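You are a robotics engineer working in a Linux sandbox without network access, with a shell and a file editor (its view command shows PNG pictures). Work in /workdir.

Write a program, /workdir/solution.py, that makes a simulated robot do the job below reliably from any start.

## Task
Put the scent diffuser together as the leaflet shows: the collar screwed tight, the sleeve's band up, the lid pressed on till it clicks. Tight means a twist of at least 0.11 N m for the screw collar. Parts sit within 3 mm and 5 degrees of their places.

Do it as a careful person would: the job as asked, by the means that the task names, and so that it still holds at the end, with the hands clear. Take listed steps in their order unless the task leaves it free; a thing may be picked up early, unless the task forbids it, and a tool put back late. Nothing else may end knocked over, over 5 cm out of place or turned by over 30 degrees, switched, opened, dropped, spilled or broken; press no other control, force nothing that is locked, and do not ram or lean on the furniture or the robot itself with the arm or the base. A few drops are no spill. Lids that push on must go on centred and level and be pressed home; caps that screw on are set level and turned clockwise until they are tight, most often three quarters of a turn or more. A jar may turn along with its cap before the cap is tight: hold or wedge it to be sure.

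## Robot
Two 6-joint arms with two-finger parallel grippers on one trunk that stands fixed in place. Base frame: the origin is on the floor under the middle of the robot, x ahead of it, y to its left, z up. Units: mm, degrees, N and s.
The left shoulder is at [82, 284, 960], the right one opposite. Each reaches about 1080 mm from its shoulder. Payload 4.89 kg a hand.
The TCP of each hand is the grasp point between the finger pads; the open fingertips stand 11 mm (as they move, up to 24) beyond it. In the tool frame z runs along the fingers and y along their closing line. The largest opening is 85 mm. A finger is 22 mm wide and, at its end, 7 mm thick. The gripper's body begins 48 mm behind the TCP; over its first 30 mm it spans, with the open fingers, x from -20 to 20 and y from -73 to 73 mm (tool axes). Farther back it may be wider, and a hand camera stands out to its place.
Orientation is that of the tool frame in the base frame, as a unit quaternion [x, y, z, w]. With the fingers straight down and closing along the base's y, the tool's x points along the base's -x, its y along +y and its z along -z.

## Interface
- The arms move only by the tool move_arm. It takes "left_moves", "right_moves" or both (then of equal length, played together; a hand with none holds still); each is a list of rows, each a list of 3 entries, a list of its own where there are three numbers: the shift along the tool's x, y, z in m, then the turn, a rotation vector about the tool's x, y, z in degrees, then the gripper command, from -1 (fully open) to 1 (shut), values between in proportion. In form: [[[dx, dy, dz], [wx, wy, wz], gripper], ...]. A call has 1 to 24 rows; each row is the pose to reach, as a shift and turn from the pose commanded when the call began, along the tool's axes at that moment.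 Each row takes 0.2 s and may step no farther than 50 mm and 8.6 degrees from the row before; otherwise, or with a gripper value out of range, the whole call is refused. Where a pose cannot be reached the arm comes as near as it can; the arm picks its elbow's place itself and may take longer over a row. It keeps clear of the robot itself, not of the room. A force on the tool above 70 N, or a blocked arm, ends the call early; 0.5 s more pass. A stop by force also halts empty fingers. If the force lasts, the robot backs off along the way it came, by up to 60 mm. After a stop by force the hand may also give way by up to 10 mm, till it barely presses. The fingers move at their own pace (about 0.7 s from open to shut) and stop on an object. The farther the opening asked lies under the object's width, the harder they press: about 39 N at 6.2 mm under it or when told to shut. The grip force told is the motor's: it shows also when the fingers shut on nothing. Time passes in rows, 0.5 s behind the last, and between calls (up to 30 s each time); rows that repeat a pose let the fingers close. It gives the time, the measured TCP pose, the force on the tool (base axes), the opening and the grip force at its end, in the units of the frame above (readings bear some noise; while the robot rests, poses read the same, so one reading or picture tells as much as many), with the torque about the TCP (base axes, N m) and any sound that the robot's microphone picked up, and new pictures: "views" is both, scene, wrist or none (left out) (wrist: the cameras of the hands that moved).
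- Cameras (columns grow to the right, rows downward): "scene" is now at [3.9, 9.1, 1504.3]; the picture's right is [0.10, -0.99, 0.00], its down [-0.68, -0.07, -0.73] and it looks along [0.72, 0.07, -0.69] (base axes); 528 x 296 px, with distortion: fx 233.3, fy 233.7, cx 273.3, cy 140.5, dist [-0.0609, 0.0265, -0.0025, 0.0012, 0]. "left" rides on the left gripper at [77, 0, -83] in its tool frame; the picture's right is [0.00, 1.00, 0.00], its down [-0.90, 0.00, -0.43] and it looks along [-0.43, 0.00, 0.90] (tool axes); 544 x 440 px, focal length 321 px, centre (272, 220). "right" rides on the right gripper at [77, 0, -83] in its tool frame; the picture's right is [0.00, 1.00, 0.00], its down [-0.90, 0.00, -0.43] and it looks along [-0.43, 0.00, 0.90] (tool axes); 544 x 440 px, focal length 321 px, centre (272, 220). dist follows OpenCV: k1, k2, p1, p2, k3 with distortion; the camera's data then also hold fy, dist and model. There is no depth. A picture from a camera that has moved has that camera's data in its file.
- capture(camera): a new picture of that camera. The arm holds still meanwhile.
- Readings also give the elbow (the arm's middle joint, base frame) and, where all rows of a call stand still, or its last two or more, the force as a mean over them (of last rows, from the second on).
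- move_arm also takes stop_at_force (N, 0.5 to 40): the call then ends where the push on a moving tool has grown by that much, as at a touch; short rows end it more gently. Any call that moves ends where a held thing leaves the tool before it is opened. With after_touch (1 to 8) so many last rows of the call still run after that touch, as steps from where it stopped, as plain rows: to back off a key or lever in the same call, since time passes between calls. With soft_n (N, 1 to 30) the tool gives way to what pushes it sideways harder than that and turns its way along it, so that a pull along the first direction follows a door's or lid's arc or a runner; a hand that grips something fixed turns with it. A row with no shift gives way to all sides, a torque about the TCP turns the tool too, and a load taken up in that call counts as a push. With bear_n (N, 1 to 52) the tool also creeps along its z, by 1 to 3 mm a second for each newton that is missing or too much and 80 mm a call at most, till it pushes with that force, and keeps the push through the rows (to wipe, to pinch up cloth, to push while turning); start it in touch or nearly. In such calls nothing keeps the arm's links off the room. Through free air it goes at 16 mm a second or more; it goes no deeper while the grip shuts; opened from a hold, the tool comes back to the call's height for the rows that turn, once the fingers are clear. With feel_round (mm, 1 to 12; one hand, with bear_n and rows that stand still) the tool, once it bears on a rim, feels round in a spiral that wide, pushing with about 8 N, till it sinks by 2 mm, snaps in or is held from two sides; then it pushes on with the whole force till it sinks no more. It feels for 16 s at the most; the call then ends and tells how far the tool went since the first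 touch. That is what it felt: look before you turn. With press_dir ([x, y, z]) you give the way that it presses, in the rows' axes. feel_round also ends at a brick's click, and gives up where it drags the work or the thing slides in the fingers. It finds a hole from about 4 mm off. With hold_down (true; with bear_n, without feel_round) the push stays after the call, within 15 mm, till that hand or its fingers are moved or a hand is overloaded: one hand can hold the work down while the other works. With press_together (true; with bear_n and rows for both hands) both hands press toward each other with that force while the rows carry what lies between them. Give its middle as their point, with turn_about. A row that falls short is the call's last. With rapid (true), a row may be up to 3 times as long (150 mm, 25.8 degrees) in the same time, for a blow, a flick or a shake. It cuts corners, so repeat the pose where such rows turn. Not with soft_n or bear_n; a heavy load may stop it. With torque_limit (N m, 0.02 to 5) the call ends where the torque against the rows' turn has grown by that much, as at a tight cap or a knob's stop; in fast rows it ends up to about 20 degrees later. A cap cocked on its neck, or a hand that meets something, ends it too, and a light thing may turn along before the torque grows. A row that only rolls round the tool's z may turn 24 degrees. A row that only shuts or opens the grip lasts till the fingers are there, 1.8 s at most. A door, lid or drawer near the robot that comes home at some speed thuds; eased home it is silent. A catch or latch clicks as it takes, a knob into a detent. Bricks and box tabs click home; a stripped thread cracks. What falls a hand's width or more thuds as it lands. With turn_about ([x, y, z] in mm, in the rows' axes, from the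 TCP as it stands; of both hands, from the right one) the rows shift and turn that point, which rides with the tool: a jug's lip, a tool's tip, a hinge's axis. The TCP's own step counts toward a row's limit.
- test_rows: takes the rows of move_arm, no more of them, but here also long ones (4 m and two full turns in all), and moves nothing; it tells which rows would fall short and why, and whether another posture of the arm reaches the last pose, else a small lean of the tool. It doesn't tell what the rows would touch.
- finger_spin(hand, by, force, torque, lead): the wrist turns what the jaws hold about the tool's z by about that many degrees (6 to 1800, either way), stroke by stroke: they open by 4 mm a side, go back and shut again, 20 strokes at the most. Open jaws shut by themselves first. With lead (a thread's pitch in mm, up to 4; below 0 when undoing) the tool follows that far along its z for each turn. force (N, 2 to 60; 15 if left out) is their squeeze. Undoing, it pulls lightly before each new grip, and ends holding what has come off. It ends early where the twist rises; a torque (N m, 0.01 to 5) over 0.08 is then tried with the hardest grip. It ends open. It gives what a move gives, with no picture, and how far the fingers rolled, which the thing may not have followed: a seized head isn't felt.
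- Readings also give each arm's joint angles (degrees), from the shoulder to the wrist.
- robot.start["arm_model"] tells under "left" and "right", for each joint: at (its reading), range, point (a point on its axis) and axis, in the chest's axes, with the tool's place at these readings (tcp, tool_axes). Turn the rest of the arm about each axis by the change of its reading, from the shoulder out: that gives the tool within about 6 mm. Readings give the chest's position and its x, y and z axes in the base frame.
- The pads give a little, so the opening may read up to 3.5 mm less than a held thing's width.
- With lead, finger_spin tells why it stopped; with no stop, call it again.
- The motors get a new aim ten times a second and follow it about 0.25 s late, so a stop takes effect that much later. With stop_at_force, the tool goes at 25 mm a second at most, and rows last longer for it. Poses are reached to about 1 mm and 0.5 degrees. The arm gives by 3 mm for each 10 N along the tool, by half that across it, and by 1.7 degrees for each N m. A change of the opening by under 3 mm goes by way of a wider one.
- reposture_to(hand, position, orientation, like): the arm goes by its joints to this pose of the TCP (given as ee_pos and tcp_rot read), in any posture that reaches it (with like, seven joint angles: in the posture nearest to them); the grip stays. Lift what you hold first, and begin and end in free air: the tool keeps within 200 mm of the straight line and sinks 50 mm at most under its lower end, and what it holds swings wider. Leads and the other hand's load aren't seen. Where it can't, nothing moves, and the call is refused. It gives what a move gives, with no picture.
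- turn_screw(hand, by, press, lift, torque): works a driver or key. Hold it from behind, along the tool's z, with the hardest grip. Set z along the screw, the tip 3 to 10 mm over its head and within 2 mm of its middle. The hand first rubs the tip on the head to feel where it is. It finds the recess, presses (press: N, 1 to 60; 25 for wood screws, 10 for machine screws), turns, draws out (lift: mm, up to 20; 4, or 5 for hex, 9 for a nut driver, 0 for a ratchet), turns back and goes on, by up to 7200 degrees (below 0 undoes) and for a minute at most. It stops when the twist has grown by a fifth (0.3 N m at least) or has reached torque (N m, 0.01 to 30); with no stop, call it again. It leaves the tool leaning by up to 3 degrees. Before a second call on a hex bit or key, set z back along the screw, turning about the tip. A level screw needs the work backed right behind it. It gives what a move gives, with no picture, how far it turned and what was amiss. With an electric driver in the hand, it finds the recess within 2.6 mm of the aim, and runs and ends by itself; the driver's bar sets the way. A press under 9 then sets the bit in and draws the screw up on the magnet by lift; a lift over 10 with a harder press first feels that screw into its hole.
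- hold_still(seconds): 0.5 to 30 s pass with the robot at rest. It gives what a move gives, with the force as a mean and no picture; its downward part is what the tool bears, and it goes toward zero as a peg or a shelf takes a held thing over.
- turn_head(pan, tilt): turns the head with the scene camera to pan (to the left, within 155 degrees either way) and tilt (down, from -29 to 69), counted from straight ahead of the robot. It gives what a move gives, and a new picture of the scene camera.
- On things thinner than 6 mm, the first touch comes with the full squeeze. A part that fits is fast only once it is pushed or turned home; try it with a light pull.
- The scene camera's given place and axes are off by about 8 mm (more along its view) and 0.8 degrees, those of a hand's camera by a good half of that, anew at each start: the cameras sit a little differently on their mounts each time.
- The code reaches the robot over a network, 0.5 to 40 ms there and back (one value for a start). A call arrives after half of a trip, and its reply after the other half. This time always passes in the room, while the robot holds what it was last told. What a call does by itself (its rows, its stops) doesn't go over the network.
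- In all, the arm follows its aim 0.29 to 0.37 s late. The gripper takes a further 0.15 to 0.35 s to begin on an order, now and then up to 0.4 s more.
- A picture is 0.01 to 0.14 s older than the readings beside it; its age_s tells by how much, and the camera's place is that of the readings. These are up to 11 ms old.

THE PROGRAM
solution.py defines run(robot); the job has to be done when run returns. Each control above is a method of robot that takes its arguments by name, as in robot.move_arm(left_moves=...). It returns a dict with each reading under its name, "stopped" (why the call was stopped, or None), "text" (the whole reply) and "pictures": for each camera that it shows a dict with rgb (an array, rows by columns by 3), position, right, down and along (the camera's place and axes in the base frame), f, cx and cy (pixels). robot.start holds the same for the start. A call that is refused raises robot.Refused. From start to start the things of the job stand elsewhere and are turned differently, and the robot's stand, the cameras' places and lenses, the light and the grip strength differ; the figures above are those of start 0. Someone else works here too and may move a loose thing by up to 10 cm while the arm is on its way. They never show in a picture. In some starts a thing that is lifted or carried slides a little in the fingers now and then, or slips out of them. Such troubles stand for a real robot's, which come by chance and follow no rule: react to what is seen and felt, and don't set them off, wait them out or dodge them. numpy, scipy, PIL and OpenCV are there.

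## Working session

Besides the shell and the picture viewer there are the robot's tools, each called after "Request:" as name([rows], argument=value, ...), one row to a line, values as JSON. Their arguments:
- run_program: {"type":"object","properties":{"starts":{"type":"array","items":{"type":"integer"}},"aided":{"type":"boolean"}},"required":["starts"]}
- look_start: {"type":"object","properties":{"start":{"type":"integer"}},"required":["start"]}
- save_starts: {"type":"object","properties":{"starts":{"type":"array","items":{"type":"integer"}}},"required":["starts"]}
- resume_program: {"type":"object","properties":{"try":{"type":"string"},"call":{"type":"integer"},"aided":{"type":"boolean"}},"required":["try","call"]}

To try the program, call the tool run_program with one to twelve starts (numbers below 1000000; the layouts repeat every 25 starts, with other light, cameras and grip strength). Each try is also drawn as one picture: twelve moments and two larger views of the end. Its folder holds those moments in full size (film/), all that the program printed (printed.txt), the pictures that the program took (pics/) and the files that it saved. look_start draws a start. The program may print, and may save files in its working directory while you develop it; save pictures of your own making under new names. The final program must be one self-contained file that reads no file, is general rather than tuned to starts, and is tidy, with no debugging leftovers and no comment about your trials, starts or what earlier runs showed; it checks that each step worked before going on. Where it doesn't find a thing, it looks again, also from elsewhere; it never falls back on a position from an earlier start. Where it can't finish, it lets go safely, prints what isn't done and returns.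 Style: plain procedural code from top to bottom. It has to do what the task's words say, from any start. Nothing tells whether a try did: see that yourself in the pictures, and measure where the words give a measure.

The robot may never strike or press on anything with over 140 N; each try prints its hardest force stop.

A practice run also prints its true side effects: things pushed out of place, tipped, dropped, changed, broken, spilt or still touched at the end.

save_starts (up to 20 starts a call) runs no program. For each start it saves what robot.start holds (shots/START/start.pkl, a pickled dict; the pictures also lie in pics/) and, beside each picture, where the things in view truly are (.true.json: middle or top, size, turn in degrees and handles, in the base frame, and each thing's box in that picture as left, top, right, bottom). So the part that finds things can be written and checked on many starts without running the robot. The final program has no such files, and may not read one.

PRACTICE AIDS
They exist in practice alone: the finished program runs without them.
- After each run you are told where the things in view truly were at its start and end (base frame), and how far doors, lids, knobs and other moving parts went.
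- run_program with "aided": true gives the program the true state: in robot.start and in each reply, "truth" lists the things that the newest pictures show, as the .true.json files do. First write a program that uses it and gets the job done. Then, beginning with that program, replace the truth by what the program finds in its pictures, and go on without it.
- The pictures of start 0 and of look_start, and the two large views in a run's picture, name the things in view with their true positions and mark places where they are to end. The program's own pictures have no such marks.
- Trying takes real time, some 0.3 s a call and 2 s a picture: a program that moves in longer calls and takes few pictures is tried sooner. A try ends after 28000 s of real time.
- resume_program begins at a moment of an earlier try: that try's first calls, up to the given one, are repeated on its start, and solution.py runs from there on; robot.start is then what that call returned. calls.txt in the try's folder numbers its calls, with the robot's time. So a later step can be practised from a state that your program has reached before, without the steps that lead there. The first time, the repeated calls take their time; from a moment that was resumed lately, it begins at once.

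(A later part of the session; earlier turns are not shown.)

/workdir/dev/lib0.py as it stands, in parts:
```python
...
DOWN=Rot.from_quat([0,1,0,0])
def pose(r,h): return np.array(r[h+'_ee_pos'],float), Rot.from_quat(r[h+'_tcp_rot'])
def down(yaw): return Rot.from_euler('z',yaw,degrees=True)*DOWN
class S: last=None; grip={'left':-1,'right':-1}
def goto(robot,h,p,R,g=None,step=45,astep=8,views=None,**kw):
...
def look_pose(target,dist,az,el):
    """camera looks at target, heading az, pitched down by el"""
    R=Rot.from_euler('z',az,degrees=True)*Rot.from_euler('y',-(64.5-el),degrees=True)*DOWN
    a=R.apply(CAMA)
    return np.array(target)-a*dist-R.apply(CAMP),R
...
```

View /workdir/dev/m1.png

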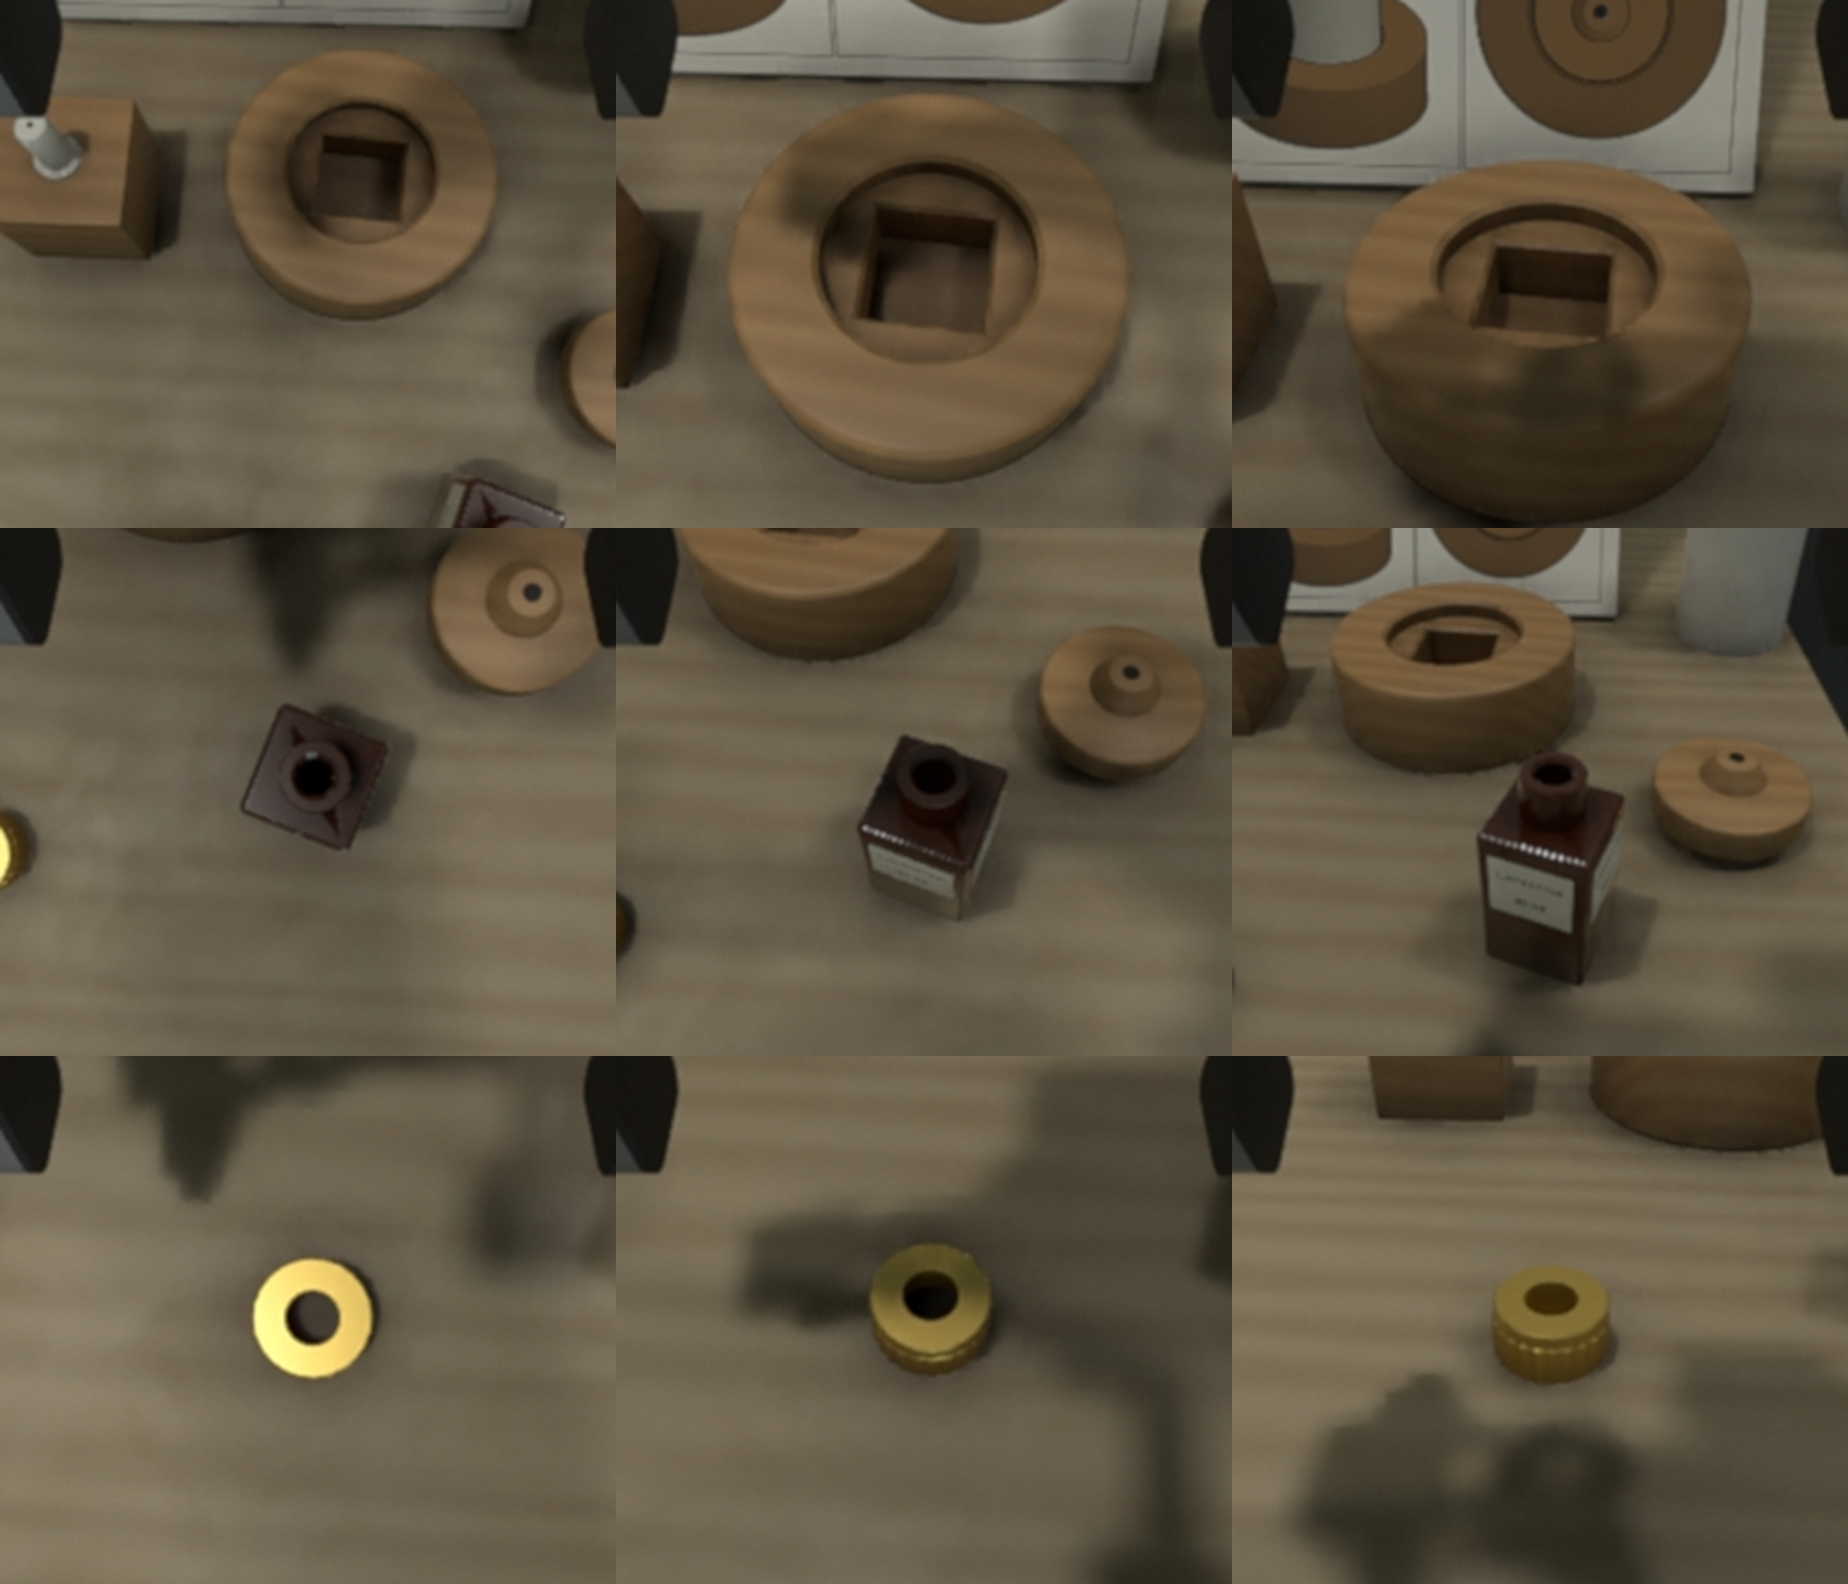

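View /workdir/dev/m2.png

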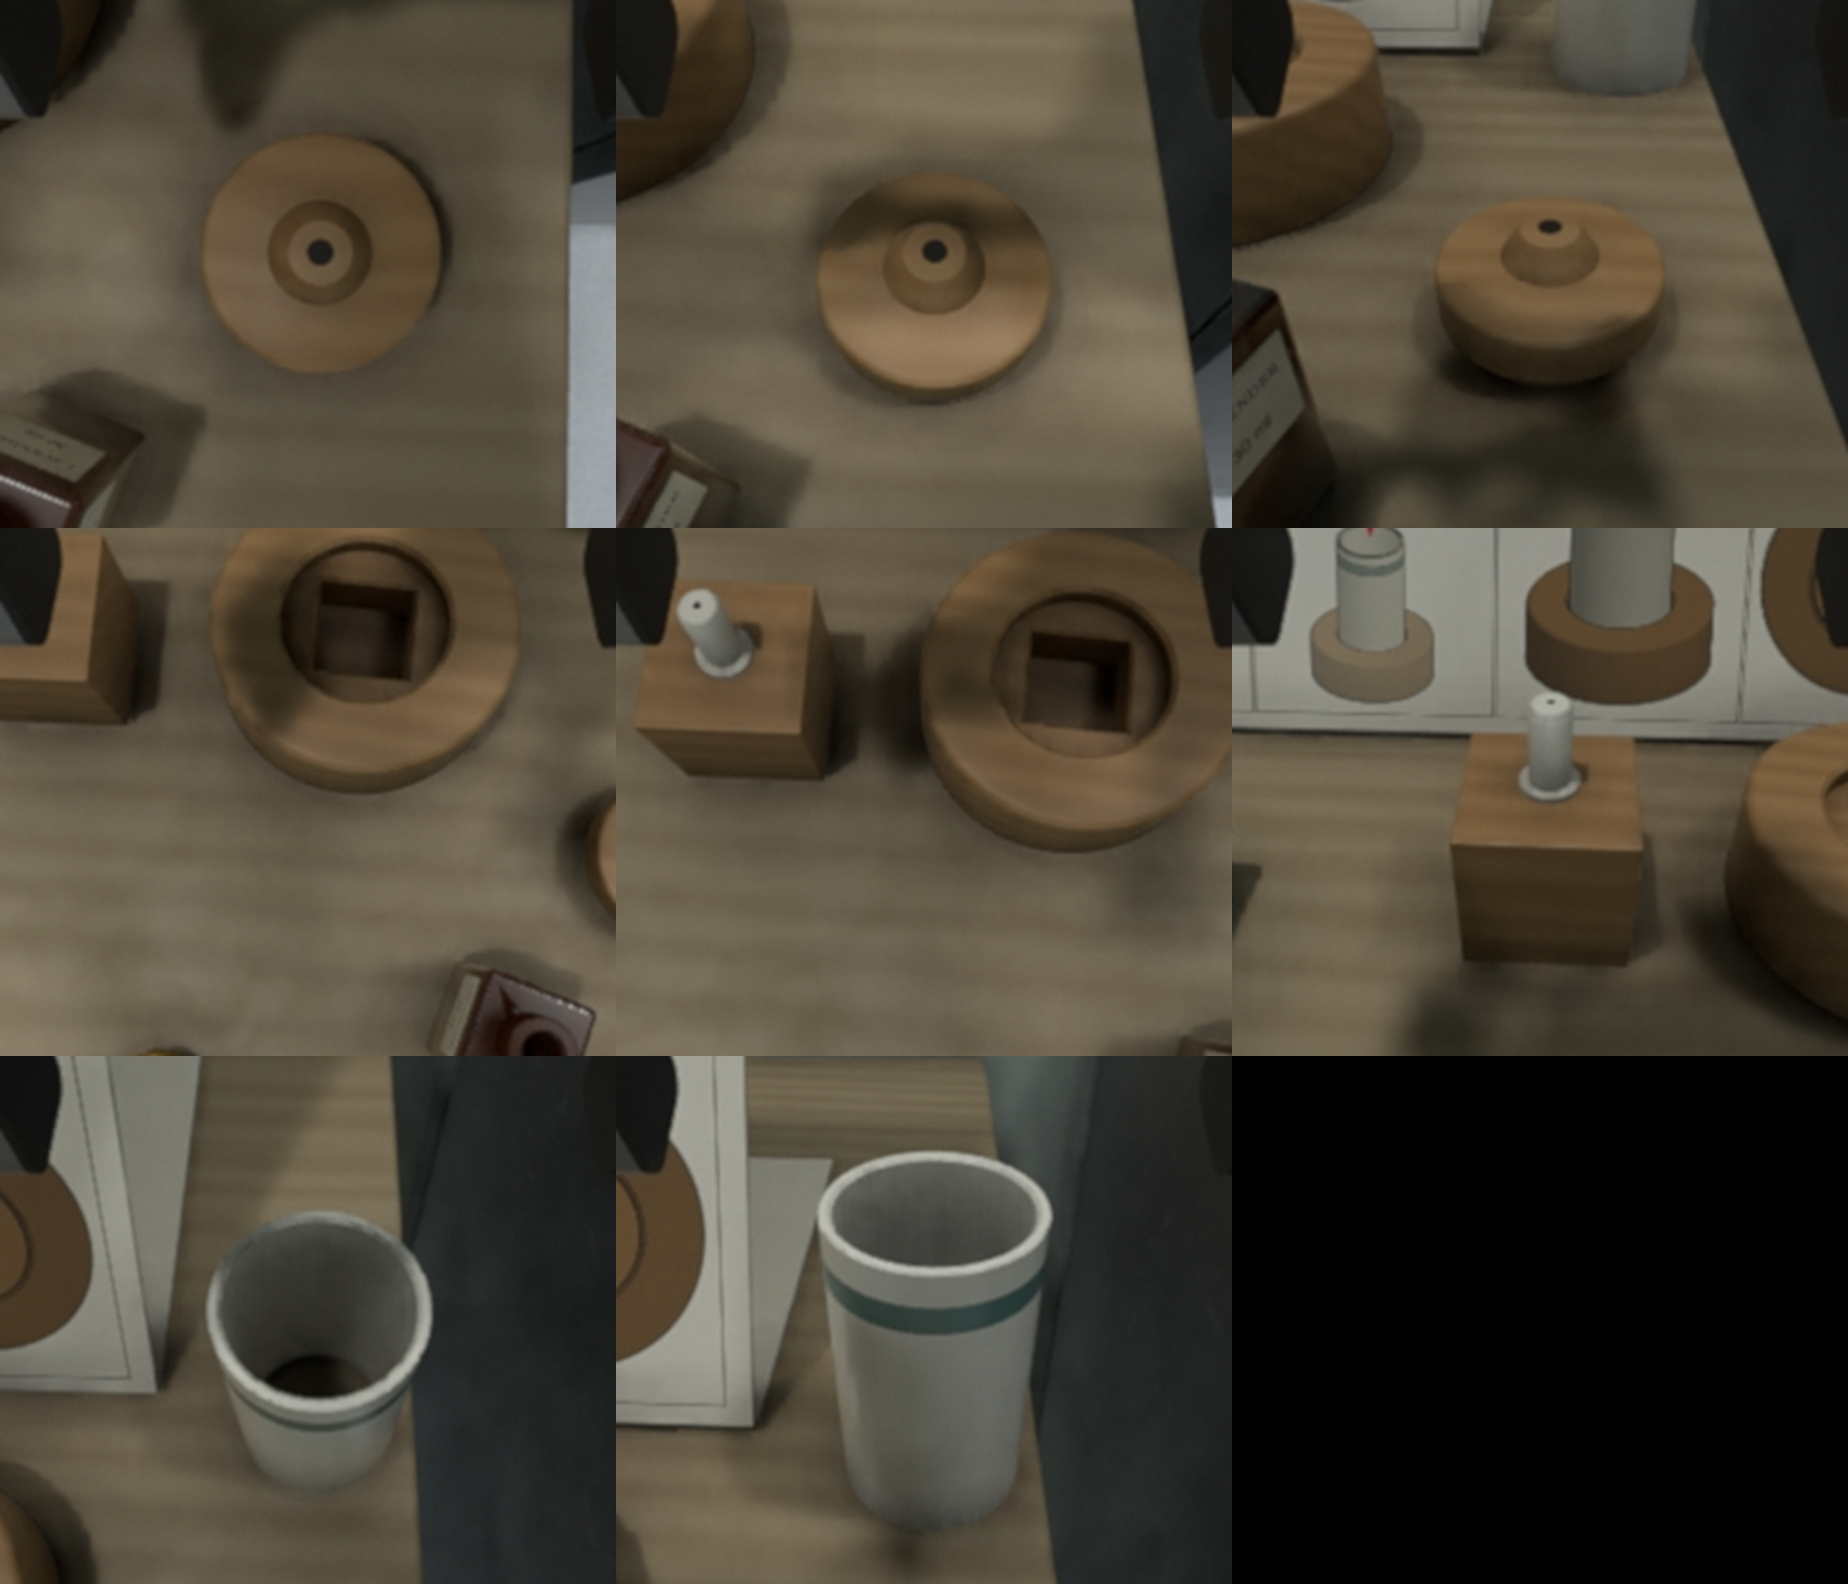

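```bash
cd /workdir; cat > dev/ba.py <<'E'
import sys,glob,json,numpy as np,cv2
from scipy.optimize import least_squares
from scipy.spatial.transform import Rotation as Rot
def load(f):
    c=json.load(open(f[:-4]+'.json')); c={k:(np.array(v) if isinstance(v,list) else v) for k,v in c.items()}
    c['rgb']=cv2.imread(f)[:,:,::-1].copy(); return c
def corrected(c,m):
    R=np.array([c['right'],c['down'],c['along']]).T
    u,_,v=np.linalg.svd(R);R=u@v
    return c['position']+R@m[:3], R@Rot.from_rotvec(m[3:6],degrees=True).as_matrix()
def ray(c,m,uv):
    o,R=corrected(c,m); f=c['f']*(1+m[6]/100)
    n=np.c_[(uv[:,0]-c['cx']-m[8])/f,(uv[:,1]-c['cy']-m[9])/f]
    n=n*(1+m[7]/100*(n**2).sum(1,keepdims=True))
    d=np.c_[n,np.ones(len(n))]@R.T
    return o,d/np.linalg.norm(d,axis=1,keepdims=True)
def calib(files,free=(1,1,1,1,1,1,1,1,0,0),verbose=True):
    cs=[load(f) for f in files]
    sift=cv2.SIFT_create(contrastThreshold=0.015,enable_precise_upscale=True)
    F=[]
    for c in cs:
        g=cv2.cvtColor(c['rgb'],cv2.COLOR_RGB2GRAY); k,d=sift.detectAndCompute(g,None)
        F.append((np.array([x.pt for x in k]),d,np.array([x.size for x in k])))
    M=[];m0=np.zeros(10)
    def epi(m,i,j,a,b):
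        o1,d1=ray(cs[i],m,a);o2,d2=ray(cs[j],m,b)
        t=o2-o1;t/=np.linalg.norm(t)
        n1=np.cross(t,d1);n2=np.cross(t,d2)
        return (n1*d2).sum(1)/np.sqrt((n1**2).sum(1)+(n2**2).sum(1))*320
    for i in range(len(cs)):
        for j in range(i):
            if np.linalg.norm(cs[i]['position']-cs[j]['position'])<30: continue
            mm=cv2.BFMatcher().knnMatch(F[i][1],F[j][1],k=2)
            ok=[(x.queryIdx,x.trainIdx) for x,y in mm if x.distance<0.65*y.distance and F[i][2][x.queryIdx]<8]
            if len(ok)<5: continue
            ok=np.array(ok);a=F[i][0][ok[:,0]];b=F[j][0][ok[:,1]]
            k=(np.abs(epi(m0,i,j,a,b))<10)&(np.linalg.norm(a-b,axis=1)>4)
            if k.sum()>=5: M.append((i,j,a[k],b[k]))
    sig=np.array([5,5,5,.5,.5,.5,2,3,3,3])*np.where(np.array(free)>0,1,1e-3)
    def res(m): return np.concatenate([epi(m,*x)/0.4 for x in M]+[m/sig])
    r=least_squares(res,m0,loss='soft_l1',x_scale=sig); r=least_squares(res,r.x,loss='cauchy',x_scale=sig)
    if verbose:
        print(len(r.fun),'matches; median',np.median(np.abs(r.fun))*.4); print(r.x.round(2)); print(np.sqrt(np.diag(np.linalg.inv(r.jac.T@r.jac))).round(2))
    return r.x
if __name__=='__main__':
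    f=sorted(glob.glob(sys.argv[1]))
    calib(f);calib(f,(1,)*10);calib(f,(1,1,1,1,1,1,0,0,0,0))
E
time python3 dev/ba.py 'runs/004_start1/pics/*right.png'
python3 - <<'E'
import json,numpy as np
names=['diffuser base','square flask','mist nozzle','screw collar','diffuser sleeve','diffuser lid']
for s in range(25):
    t={x['name']:np.array(x['centre']) for x in json.load(open(f'/workdir/shots/{s}/pics/000_scene.true.json'))['things']}
    if 'mist nozzle' not in t and 'drying block' in t: t['mist nozzle']=t['drying block']
    print(s,' '.join('%s L%4.0f R%4.0f |'%(n.split()[1][:4],np.hypot(*(t[n][:2]-[60,420])),np.hypot(*(t[n][:2]-[60,-420]))) if n in t else ' '*18+'|' for n in names))
E
```

```text
4267 matches; median 0.15291335055916508
[-0.32  0.77  4.95  0.11  0.55 -0.37  0.17  0.16 -0.   -0.  ]
[2.77 0.41 0.27 0.01 0.01 0.   0.06 0.06 0.   0.  ]
4267 matches; median 0.15115546866308002
[-1.19  0.    4.89  0.18  0.49 -0.37  0.16  0.15 -0.41 -0.59]
[2.82 0.43 0.24 0.02 0.02 0.   0.06 0.06 0.15 0.14]
4267 matches; median 0.15886325889315023
[-0.16  0.76  5.37  0.12  0.56 -0.37  0.    0.   -0.   -0.  ]
[2.78 0.41 0.22 0.01 0.01 0.   0.   0.   0.   0.  ]
0 base L 925 R 927 | flas L 781 R 883 |                   | coll L 749 R 930 | slee L 928 R 829 | lid L 777 R 771 |
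1 base L 927 R 882 | flas L 841 R 745 |                   | coll L 759 R 779 | slee L1063 R 905 | lid L 925 R 771 |
2 base L 853 R 822 | flas L 808 R 716 | nozz L 984 R 950 | coll L 680 R 716 | slee L 942 R 790 | lid L 718 R 794 |
3 base L 866 R 977 | flas L 925 R 852 | nozz L 969 R 979 | coll L 729 R 925 | slee L 820 R 840 | lid L1005 R 910 |
4 base L 837 R 761 | flas L 742 R 813 | nozz L 981 R1034 | coll L 806 R 880 | slee L 943 R 877 | lid L 872 R 948 |
5 base L 942 R 833 | flas L 893 R 700 | nozz L 967 R 934 | coll L 714 R 742 | slee L 751 R 813 | lid L 841 R 826 |
6 base L 856 R 958 | flas L 708 R 902 | nozz L 995 R1019 | coll L 829 R 769 | slee L 954 R 888 | lid L 705 R 762 |
7 base L 941 R 876 | flas L 685 R 701 | nozz L 908 R 974 | coll L 800 R 931 | slee L 876 R 730 | lid L 797 R 855 |
8 base L 840 R 723 | flas L 841 R 910 | nozz L 975 R 944 | coll L 681 R 640 | slee L 962 R 754 | lid L 676 R 715 |
9 base L 812 R 882 | flas L 965 R 783 |                   | coll L1043 R 802 | slee L 758 R 727 | lid L 908 R 840 |
10 base L 896 R 771 | flas L 707 R 610 | nozz L 865 R 866 | coll L 737 R 808 | slee L 841 R 653 | lid L 787 R 747 |
11 base L 842 R 793 | flas L 847 R 926 | nozz L 979 R 928 | coll L 678 R 742 | slee L 951 R 774 | lid L 735 R 877 |
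12 base L 874 R 775 | flas L 746 R 705 | nozz L 912 R 896 | coll L 759 R 611 | slee L1009 R 840 | lid L 656 R 612 |
13 base L 775 R 722 | flas L 710 R 835 | nozz L 897 R 856 | coll L 771 R 838 | slee L 888 R 714 | lid L 721 R 598 |
14 base L 910 R 862 | flas L 785 R 825 |                   | coll L 719 R 748 | slee L1023 R 958 | lid L 842 R 659 |
15 base L 819 R 768 | flas L1018 R1009 | nozz L 890 R 919 | coll L 728 R 848 | slee L1024 R 887 | lid L 806 R 896 |
16 base L 954 R 796 | flas L 846 R 777 | nozz L 902 R 874 | coll L 718 R 607 | slee L 844 R 645 | lid L 695 R 764 |
17 base L 847 R 780 | flas L 955 R 832 |                   | coll L 849 R 917 | slee L1024 R 984 | lid L 775 R 867 |
18 base L 896 R 895 | flas L 829 R 957 | nozz L1025 R1057 | coll L1022 R 888 | slee L 792 R 768 | lid L 771 R 981 |
19 base L 815 R 753 | flas L 989 R 844 | nozz L 956 R 902 | coll L 696 R 755 | slee L 746 R 884 | lid L 962 R 742 |
20 base L1014 R 898 | flas L 835 R 880 | nozz L 900 R 877 | coll L 876 R 977 | slee L1031 R 803 | lid L 798 R 753 |
21 base L 871 R 839 | flas L 795 R 713 | nozz L 908 R 991 | coll L1003 R 916 | slee L 935 R 775 | lid L 837 R 679 |
22 base L 865 R 810 | flas L 968 R 835 | nozz L1036 R 954 | coll L 841 R 895 | slee L 752 R 820 | lid L 985 R 722 |
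23 base L 858 R 608 | flas L 961 R 794 |                   | coll L 827 R 772 | slee L 992 R 742 | lid L 750 R 602 |
24 base L 816 R 706 | flas L 695 R 816 | nozz L1001 R 913 | coll L 926 R 781 | slee L 776 R 853 | lid L 665 R 688 |
real	0m14.885s
user	0m20.355s
sys	0m0.814s
```

```bash
cd /workdir; cat > dev/meas.py <<'E'
import sys,glob;sys.path.insert(0,'/workdir/dev')
from ba import *
from scipy.ndimage import map_coordinates
from PIL import Image
def project(c,m,P):
    o,R=corrected(c,m);Q=(P-o)@R
    return Q[:,:2]/Q[:,2:]*c['f']+[c['cx'],c['cy']]
def circle(x,y,z,r,a0=0,a1=360,n=60):
    a=np.radians(np.linspace(a0,a1,n));return np.c_[x+r*np.cos(a),y+r*np.sin(a),z+0*a]
def square(x,y,z,h,yaw,n=12):
    out=[]
    for k in range(4):
        a=np.radians(yaw+90*k);t=np.linspace(-.8,.8,n)*h
        out.append(np.c_[x+h*np.cos(a)-t*np.sin(a),y+h*np.sin(a)+t*np.cos(a),z+0*t])
    return out
def fit(cs,m,fn,p,searches=(4,3,2,1.5,1.5),prior=None):
    p=np.array(p,float);p0=p.copy()
    for s in searches:
        obs=[]
        for c in cs:
            o=[]
            for P in fn(p):
                uv=project(c,m,P);t=np.gradient(uv,axis=0);n=np.c_[-t[:,1],t[:,0]];n/=np.linalg.norm(n,axis=1,keepdims=True)
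                k=np.arange(-s-.5,s+.51,.25);S=uv[:,None]+k[None,:,None]*n[:,None]
                pr=np.stack([map_coordinates(np.sqrt(c['rgb'][:,:,i].astype(float)),[S[...,1],S[...,0]],order=3) for i in range(3)],-1)
                g=np.linalg.norm(pr[:,4:]-pr[:,:-4],axis=2);kk=k[2:-2];b=g.argmax(1);w=g.max(1)*((b>0)&(b<len(kk)-1))
                o.append((uv+kk[b][:,None]*n,n,np.minimum(w,1.5)))
            obs.append(o)
        def res(q): return np.concatenate([((project(c,m,P)-u)*n).sum(1)*w for c,o in zip(cs,obs) for P,(u,n,w) in zip(fn(q),o)]+[(q-p0)*(0.05 if prior is None else np.array(prior))])
        r=least_squares(res,p,loss='cauchy',f_scale=.5);p=r.x
    return p
def show(cs,m,curves,out,Z=6,half=None):
    ims=[]
    for c in cs:
        U=[project(c,m,P) for P in curves];A=np.vstack(U);mid=((A.min(0)+A.max(0))/2).astype(int);h=half or 50
        im=np.array(Image.fromarray(c['rgb']).crop((mid[0]-h,mid[1]-h,mid[0]+h,mid[1]+h)).resize((2*h*Z,2*h*Z),Image.BICUBIC))
        im=(255*(im/255)**.7).astype(np.uint8)
        for u in A: cv2.circle(im,tuple(((u-mid+h+.5)*Z-.5).round().astype(int)),1,(0,255,0),-1)
        ims.append(im[::-1,::-1])
    if out: Image.fromarray(np.hstack(ims)).save(out)
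    return np.hstack(ims)
if __name__=='__main__':
    f=sorted(glob.glob('runs/004_start1/pics/*right.png'));cs=[load(x) for x in f]
    m=np.array([0,0.76,5.37,0.12,0.56,-0.37,0,0,0,0])
    np.set_printoptions(precision=2,suppress=True)
    B=[cs[i] for i in (10,11,12,22,23)]
    b1=lambda p:[circle(*p)]
    print('base outer',fit(B,m,lambda p:[circle(*p,-100,100)],[860,-49,777,52],prior=[3,0,0,0]))
    rc=fit(B,m,b1,[860,-49,778,29.5],(2,2,1.5,1));print('recess',rc)
    sq=fit(B,m,lambda p:square(*p),[860,-49,770,17,-7]);print('socket',sq)
    F=[cs[i] for i in (13,14,15)]
    fs=fit(F,m,lambda p:square(*p),[728,-91,793,16,68]);print('flask sq',fs)
    fh=fit(F,m,b1,[728,-91,806,5.5]);print('flask hole',fh)
    fn=fit(F,m,b1,[728,-91,806,9]);print('flask neck',fn)
    C=[cs[i] for i in (16,17,18)]
    co=fit(C,m,b1,[704,19,755,13.5]);print('collar',co)
    ch=fit(C,m,b1,[704,19,755,6.2]);print('collar hole',ch)
    L=[cs[i] for i in (19,20,21)]
    for g in ([784,-155,757,28],[784,-155,769,3],[784,-155,769,7],[784,-155,759,12]): print('lid',fit(L,m,b1,g))
    Sl=[cs[i] for i in (25,26)]
    for g in ([934,-185,835,28],[934,-185,835,25]): print('sleeve',fit(Sl,m,b1,g,(2,2,1.5,1)))
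    N=[cs[i] for i in (10,23,24,1)]
    for g in ([859,62,817,5],[859,62,791,8.5]): print('nozzle',fit(N,m,b1,g,(2,2,1.5,1)))
    print('block',fit(N,m,lambda p:square(*p),[859,62,790,25,-2]))
    a=show(B[:3],m,[circle(*rc),circle(*rc[:2],777,52)]+square(*sq),None,3,100)
    b=show(F,m,[circle(*fh),circle(*fn)]+square(*fs),None,6,50)
    Image.fromarray(np.vstack([a,b])).save('dev/m.png')
E
python3 dev/meas.py
```

```text
base outer [860.88 -51.15 778.46  51.05]
recess [860.87 -51.02 777.46  28.48]
socket [861.08 -51.08 769.82  16.35  -6.37]
flask sq [729.92 -93.52 791.69  15.51  68.37]
flask hole [728.53 -90.63 806.68   6.13]
flask neck [727.81 -89.56 806.99   7.81]
collar [705.97  17.21 755.19  13.58]
collar hole [705.98  17.19 755.93   6.01]
lid [ 785.27 -157.8   758.83   27.51]
lid [ 783.29 -154.29  768.8     3.34]
lid [ 783.94 -153.27  770.99    6.82]
lid [ 785.47 -157.52  762.11   11.8 ]
sleeve [ 933.18 -185.53  834.94   27.1 ]
sleeve [ 934.1  -185.44  835.41   26.09]
nozzle [857.14  61.86 818.51   4.93]
nozzle [860.6   59.38 792.78   8.77]
block [860.54  59.39 790.35  24.95  -2.01]
```

View /workdir/dev/m.png

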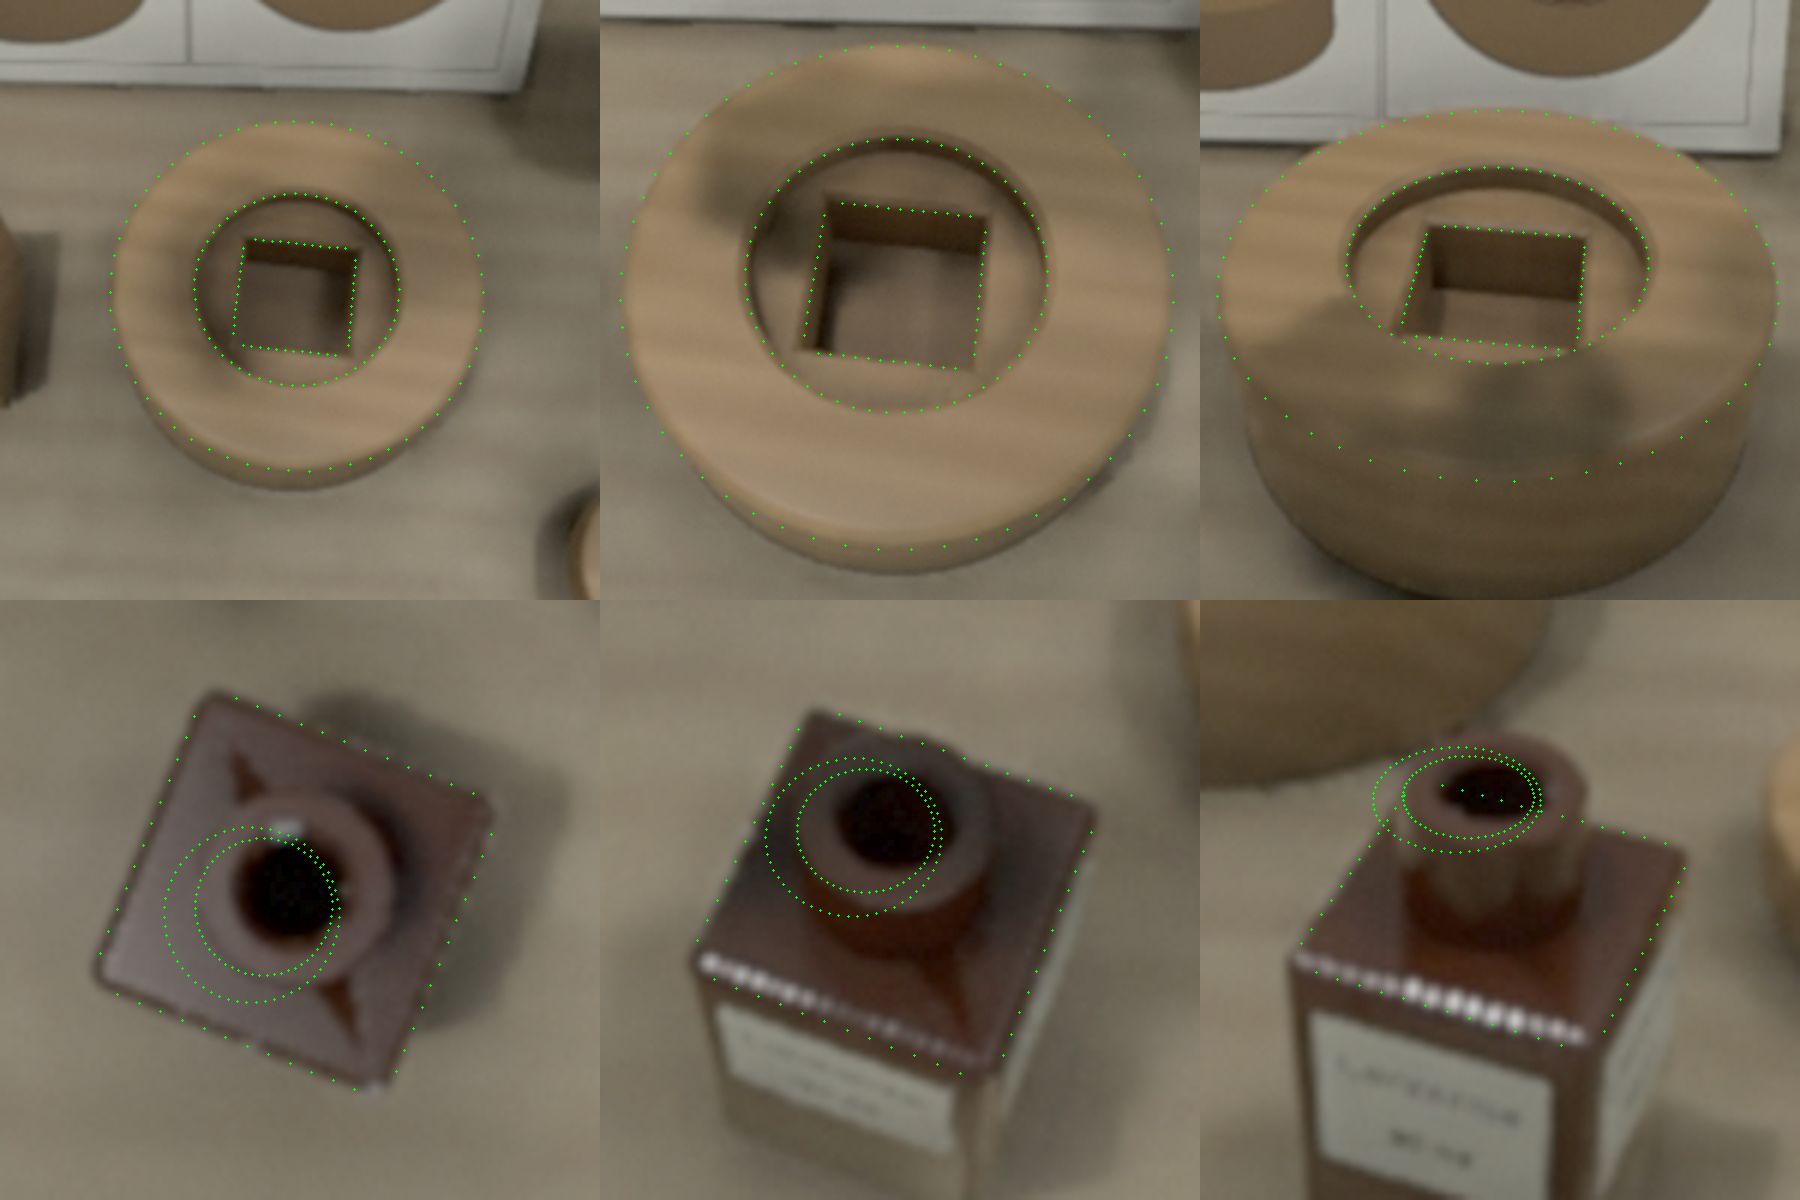

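```bash
cd /workdir; cat >> dev/lib0.py <<'E'
def gcmd(gap): return float(np.clip(1-2*gap/85,-1,1))
def say(tag,r,h):
    print(tag,'t',r['clock'],'p',r[h+'_ee_pos'],'F',r[h+'_force'],'T',r[h+'_wrist_torque'],'gap',r[h+'_finger_gap'],r[h+'_finger_force'],'|',r['stopped'],'|',{k:v for k,v in r.items() if not k.startswith(('left','right','chest','head')) and k not in('text','pictures','truth','clock','stopped','arm_model')})
def grip(robot,h,gap,n=3):
    S.grip[h]=gcmd(gap)
    S.last=robot.move_arm(**{h+'_moves':[[[0,0,0],[0,0,0],S.grip[h]]]*n}); return S.last
def shift(robot,h,d,n=1,**kw):
    p0,R0=pose(S.last,h); d=R0.inv().apply(d)
    S.last=robot.move_arm(**{h+'_moves':[[list(d*k/n/1000),[0,0,0],S.grip[h]] for k in range(1,n+1)]},**kw); return S.last
def still(robot,h,n=3,**kw):
    S.last=robot.move_arm(**{h+'_moves':[[[0,0,0],[0,0,0],S.grip[h]]]*n},**kw); return S.last
def tr(r,*names):
    for t in r['truth']:
        if any(n in t['name'] for n in names): print('   ',t['name'],t['centre'],t.get('yaw'),t.get('tilt'),t.get('foot_top_z'))
E
cat dev/lib0.py > solution.py; cat >> solution.py <<'E'
def wrap(a,m=90): return (a+m/2)%m-m/2
def run(robot):
    S.last=robot.start
    h='right'
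    T={t['name']:t for t in robot.start['truth']}
    B=np.array(T['diffuser base']['centre'][:2]); by=wrap(T['diffuser base']['yaw'])
    p,R=look_pose([*B,850],230,-70,18)
    goto(robot,'left',[p[0],p[1]+30,1050],DOWN); say('obs',goto(robot,'left',p,R),'left'); print(p)
    def snap(*n):
        robot.capture(camera='left'); r=robot.capture(camera='right'); tr(r,*n)
    def fetch(name,z,gap,yaw,zc):
        c=T[name]['centre'][:2]
        S.grip[h]=gcmd(gap)
        goto(robot,h,[*c,940],down(yaw)); goto(robot,h,[*c,z+70],down(yaw)); robot.capture(camera=h)
        say('at',goto(robot,h,[*c,z],down(yaw),step=15),h); robot.capture(camera=h)
        say('grip',grip(robot,h,0),h); tr(robot.capture(camera=h),name)
        say('up',goto(robot,h,[*c,zc],down(yaw),step=25),h)
    def leave(gap):
        say('open',grip(robot,h,gap),h); shift(robot,h,[0,0,70],3)
    fy=wrap(T['square flask']['yaw'])
    fetch('square flask',793,50,fy,870)
    say('over',goto(robot,h,[*B,850],down(by)),h); print(S.last['text']); snap('flask','base')
    say('touch',shift(robot,h,[0,0,-55],11,stop_at_force=5),h); print(S.last['text']); snap('flask','base')
    say('feel',still(robot,h,3,bear_n=12,feel_round=4),h); print(S.last['text']); snap('flask','base')
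    leave(50); snap('flask','base')
    fetch('mist nozzle',820,30,0,920)
    say('over',goto(robot,h,[*B,910],down(0)),h); snap('nozzle')
    say('touch',shift(robot,h,[0,0,-75],15,stop_at_force=4),h); snap('nozzle')
    say('feel',still(robot,h,3,bear_n=8,feel_round=4),h); snap('nozzle','flask')
    leave(30); snap('nozzle','flask')
    fetch('screw collar',767,45,0,890)
    say('over',goto(robot,h,[*B,890],down(0)),h); snap('collar')
    say('touch',shift(robot,h,[0,0,-65],13,stop_at_force=4),h); snap('collar')
    say('feel',still(robot,h,3,bear_n=8,feel_round=4),h); snap('collar','nozzle','flask')
    for k in range(2):
        S.last=robot.finger_spin(hand=h,by=720,force=25,torque=0.14,lead=2); say('spin',S.last,h); print(S.last['text']); snap('collar','base','flask')
    leave(45); snap('collar')
    fetch('diffuser sleeve',830,75,0,960)
    say('over',goto(robot,h,[*B,955],down(0)),h); snap('sleeve')
    say('touch',shift(robot,h,[0,0,-105],21,stop_at_force=5),h); snap('sleeve')
    say('feel',still(robot,h,3,bear_n=12,feel_round=4),h); snap('sleeve','base')
    leave(75); snap('sleeve')
    fetch('diffuser lid',769,75,0,920)
    say('over',goto(robot,h,[*B,910],down(0)),h); snap('lid')
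    say('touch',shift(robot,h,[0,0,-35],7,stop_at_force=5),h); snap('lid')
    say('feel',still(robot,h,3,bear_n=30,feel_round=4),h); print(S.last['text']); snap('lid','sleeve')
    leave(75); snap('lid','sleeve','base')
E

```

```text
(no output)
```

Request:
run_program(starts=[12], aided=true)

```text
start 12: the program ran to its end; ended at 268 s after 113 calls; force stops 4, the hardest at 106 N; side effects: mist nozzle on the floor; picture: runs/005_start12/film.png
truly, at the start (base frame, mm): diffuser base middle [765.0, -97.0, 759.0], turned -132.0 degrees; square flask middle [651.0, -36.0, 773.0], turned -76.0 degrees; mist nozzle middle [860.0, -17.0, 782.0], turned 129.0 degrees; diffuser sleeve middle [867.0, -186.0, 787.0], turned -29.0 degrees; screw collar middle [593.0, -121.0, 747.0], turned 70.0 degrees; diffuser lid middle [534.0, -33.0, 754.0], turned -81.0 degrees; face cloth middle [549.0, -495.0, 853.0], its own corners [[551.0, -316.0, 853.0], [376.0, -485.0, 854.0], [545.0, -664.0, 853.0], [720.0, -495.0, 854.0]], 100% lying open; small spray bottle trigger middle [754.0, -612.0, 1030.0], turned to -0.0 degrees (shut 0.0, open 20.0); small spray bottle middle [733.0, -634.0, 962.0], turned -135.0 degrees; drying block middle [860.0, -17.0, 765.0], turned -141.0 degrees
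truly, at the end (base frame, mm): diffuser base middle [798.0, -117.0, 759.0], turned -142.0 degrees; square flask middle [733.0, -46.0, 773.0], turned -117.0 degrees; diffuser sleeve middle [789.0, -234.0, 787.0], turned -27.0 degrees; screw collar middle [636.0, -124.0, 754.0], turned -162.0 degrees; diffuser lid middle [534.0, -33.0, 754.0], turned -81.0 degrees; drying block middle [860.0, -17.0, 765.0], turned -141.0 degrees; leaflet middle [1001.0, -265.0, 873.0], turned -135.0 degrees; folded teal t-shirt middle [904.0, 160.0, 771.0], turned -134.0 degrees; folded teal t-shirt middle [905.0, 163.0, 750.0], turned -136.0 degrees
truly, parts that move: small spray bottle trigger turns from 0 (shut) to 20 (open) degrees: -0 at the start, -0 to -0 on the way, -0 at the end
    diffuser lid [534.0, -33.0, 754.0] -81.0 0 [740.0, 769.0]
up t 247.7 p [624.0, -69.2, 868.7] F [16.9, -0.7, -5.1] T [-0.07, 0.81, -0.66] gap 0.0 32.2 | stopped in row 4 (left hand): the force on the tool passed its limit at 96 N (the readings are from after the stop) (hand on the other arm); the commanded pose is now the measured one | {'stops so far': '4, the hardest at 106 N', 'stopped in row 4 (left hand)': 'the force on the tool passed its limit at 96 N (the readings are from after the stop) (hand on the other arm); the commanded pose is now the measured one'}
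over t 249.2 p [762.3, -89.5, 919.3] F [0.3, -0.4, 0.7] T [0.0, 0.02, -0.01] gap 0.0 32.2 | None | {'stops so far': '4, the hardest at 106 N'}
    diffuser lid [534.0, -33.0, 754.0] -81.0 0 [740.0, 769.0]
touch t 251.4 p [762.2, -90.3, 883.8] F [0.3, 0.2, -0.2] T [0.0, -0.05, 0.0] gap 0.0 32.1 | None | {'stops so far': '4, the hardest at 106 N'}
    diffuser lid [534.0, -33.0, 754.0] -81.0 0 [740.0, 769.0]
feel t 264.2 p [765.5, -89.6, 804.2] F [-0.2, -0.2, -0.6] T [-0.01, 0.0, 0.0] gap 0.0 32.0 | None | {'stops so far': '4, the hardest at 106 N'}
clock: 264.2
left_ee_pos: [659.6, -2.8, 911.6]
left_tcp_rot: [0.581, 0.706, -0.274, 0.298]
left_force: [0.6, -0.2, 0.2]
left_mean force: [-0.04, -0.03, 0.02]
left_wrist_torque: [0.01, 0.01, -0.01]
left_finger_gap: 85.1
left_finger_force: 0.0
left_joint angles: [10.7, 33.6, 0.0, 100.6, 153.7, 45.4, -60.1]
left_elbow: [289.0, 372.2, 1315.5]
right_ee_pos: [765.5, -89.6, 804.2]
right_tcp_rot: [-0.024, 0.999, 0.008, 0.021]
right_force: [-0.2, -0.2, -0.6]
right_mean force: [0.1, -0.01, 0.03]
right_wrist_torque: [-0.01, 0.0, 0.0]
right_finger_gap: 0.0
right_finger_force: 32.0
right_joint angles: [15.1, 48.6, 0.0, 72.0, 123.3, 89.7, 12.4]
right_elbow: [367.1, -329.5, 1241.3]
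right joints allow a turn about the tool's z of: [160.0, -180.0]
chest position: [0.1, -0.2, 960.0]
chest axes: [[1.0, 0.0, 0.0], [0.0, 1.0, 0.0], [0.0, 0.0, 1.0]]
head pan, tilt: [0.6, 48.7]
stops so far: 4, the hardest at 106 N
    diffuser sleeve [789.0, -234.0, 787.0] -27.0 0 [740.0, 835.0]
    diffuser lid [534.0, -33.0, 754.0] -81.0 0 [740.0, 769.0]
open t 266.4 p [765.5, -89.6, 804.2] F [-0.1, 0.0, 0.1] T [0.03, 0.01, -0.05] gap 74.7 0.0 | None | {'stops so far': '4, the hardest at 106 N'}
    diffuser base [798.0, -117.0, 759.0] -142.0 0 [740.0, 778.0]
    diffuser sleeve [789.0, -234.0, 787.0] -27.0 0 [740.0, 835.0]
    diffuser lid [534.0, -33.0, 754.0] -81.0 0 [740.0, 769.0]
```

```bash
cd /workdir; grep -vE '^(left_|right_|chest|head|clock)' runs/005_start12/printed.txt | cut -c1-330 | head -32
```

```text
obs t 4.6 p [731.0, 2.2, 920.4] F [1.3, 0.4, 0.3] T [0.05, 0.0, 0.03] gap 85.3 0.1 | None | {}
[728.90001241   2.18390075 919.74928727]
at t 9.5 p [658.1, -38.3, 816.2] F [1.1, -15.0, 44.1] T [2.2, -1.31, -0.49] gap 50.5 0.1 | None | {}
grip t 11.5 p [657.7, -39.3, 817.4] F [-0.4, -16.7, 49.0] T [2.01, -1.23, -0.48] gap 18.1 39.9 | None | {}
    square flask [652.0, -39.0, 773.0] -76.0 2 [740.0, 807.0]
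up t 12.8 p [650.6, -36.1, 847.4] F [6.0, -21.2, 2.4] T [1.94, 0.42, -0.76] gap 18.1 40.0 | None | {}
over t 14.9 p [762.9, -87.3, 852.1] F [-1.9, 0.4, -0.3] T [0.07, 0.2, 0.03] gap 18.1 39.4 | None | {}
right joints allow a turn about the tool's z of: [110.0, -230.0]
    diffuser base [806.0, -119.0, 759.0] -134.0 0 [740.0, 778.0]
    square flask [754.0, -82.0, 808.0] -129.0 9 [773.0, 844.0]
touch t 16.4 p [762.6, -88.2, 841.5] F [-0.1, 0.2, -0.8] T [0.05, 0.04, 0.01] gap 18.1 40.3 | stopped in row 5 (right hand): the force on the tool changed by as much as was asked; the commanded pose now lies on the row's line, as far along as the tool got | {'stopped in row 5 (right hand)': "the force on the tool changed by as m
right joints allow a turn about the tool's z of: [110.0, -230.0]
stopped in row 5 (right hand): the force on the tool changed by as much as was asked; the commanded pose now lies on the row's line, as far along as the tool got
    diffuser base [806.0, -120.0, 759.0] -134.0 0 [740.0, 778.0]
    square flask [754.0, -83.0, 798.0] -129.0 10 [762.0, 834.0]
feel t 20.8 p [761.1, -88.4, 818.9] F [-0.2, -0.2, 0.6] T [0.03, 0.04, 0.01] gap 18.1 39.8 | stopped in row 3 (right hand): it sank and bears again, or is held from two sides; the commanded pose is now the measured one | {'the right tool went since the first touch': [-1.2, -0.1, -17.9], 'stopped in row 3 (right hand)': 'it sank 
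right joints allow a turn about the tool's z of: [120.0, -230.0]
the right tool went since the first touch: [-1.2, -0.1, -17.9]
stopped in row 3 (right hand): it sank and bears again, or is held from two sides; the commanded pose is now the measured one
    diffuser base [807.0, -120.0, 759.0] -134.0 0 [740.0, 778.0]
    square flask [750.0, -81.0, 776.0] -128.0 14 [740.0, 812.0]
open t 22.6 p [761.2, -88.4, 818.9] F [0.5, 0.3, -0.4] T [0.01, -0.01, 0.01] gap 50.9 0.0 | None | {}
    diffuser base [807.0, -120.0, 759.0] -134.0 0 [740.0, 778.0]
    square flask [742.0, -77.0, 773.0] -128.0 0 [740.0, 806.0]
at t 28.7 p [860.2, -17.5, 820.2] F [-0.2, -0.3, 0.7] T [-0.02, 0.01, -0.02] gap 29.7 0.0 | None | {}
grip t 30.6 p [860.2, -17.5, 820.2] F [-0.1, -0.8, -1.0] T [0.03, 0.03, -0.04] gap 12.1 39.5 | None | {}
    mist nozzle [860.0, -18.0, 782.0] 129.0 0 [747.0, 817.0]
up t 32.1 p [860.0, -16.3, 919.6] F [-0.7, -0.8, 0.4] T [0.02, -0.02, 0.0] gap 12.1 40.2 | None | {}
over t 33.5 p [765.4, -96.8, 910.3] F [0.0, -0.4, -0.2] T [0.0, 0.0, 0.0] gap 12.1 40.1 | None | {}
    mist nozzle [765.0, -97.0, 872.0] 129.0 1 [837.0, 907.0]
touch t 36.9 p [764.6, -97.9, 851.2] F [0.5, -0.2, 0.6] T [0.01, 0.01, 0.02] gap 12.1 40.3 | stopped in row 14 (right hand): the force on the tool changed by as much as was asked; the commanded pose now lies on the row's line, as far along as the tool got | {'stopped in row 14 (right hand)': "the force on the tool changed by as 
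    mist nozzle [765.0, -98.0, 813.0] 129.0 0 [778.0, 848.0]
```

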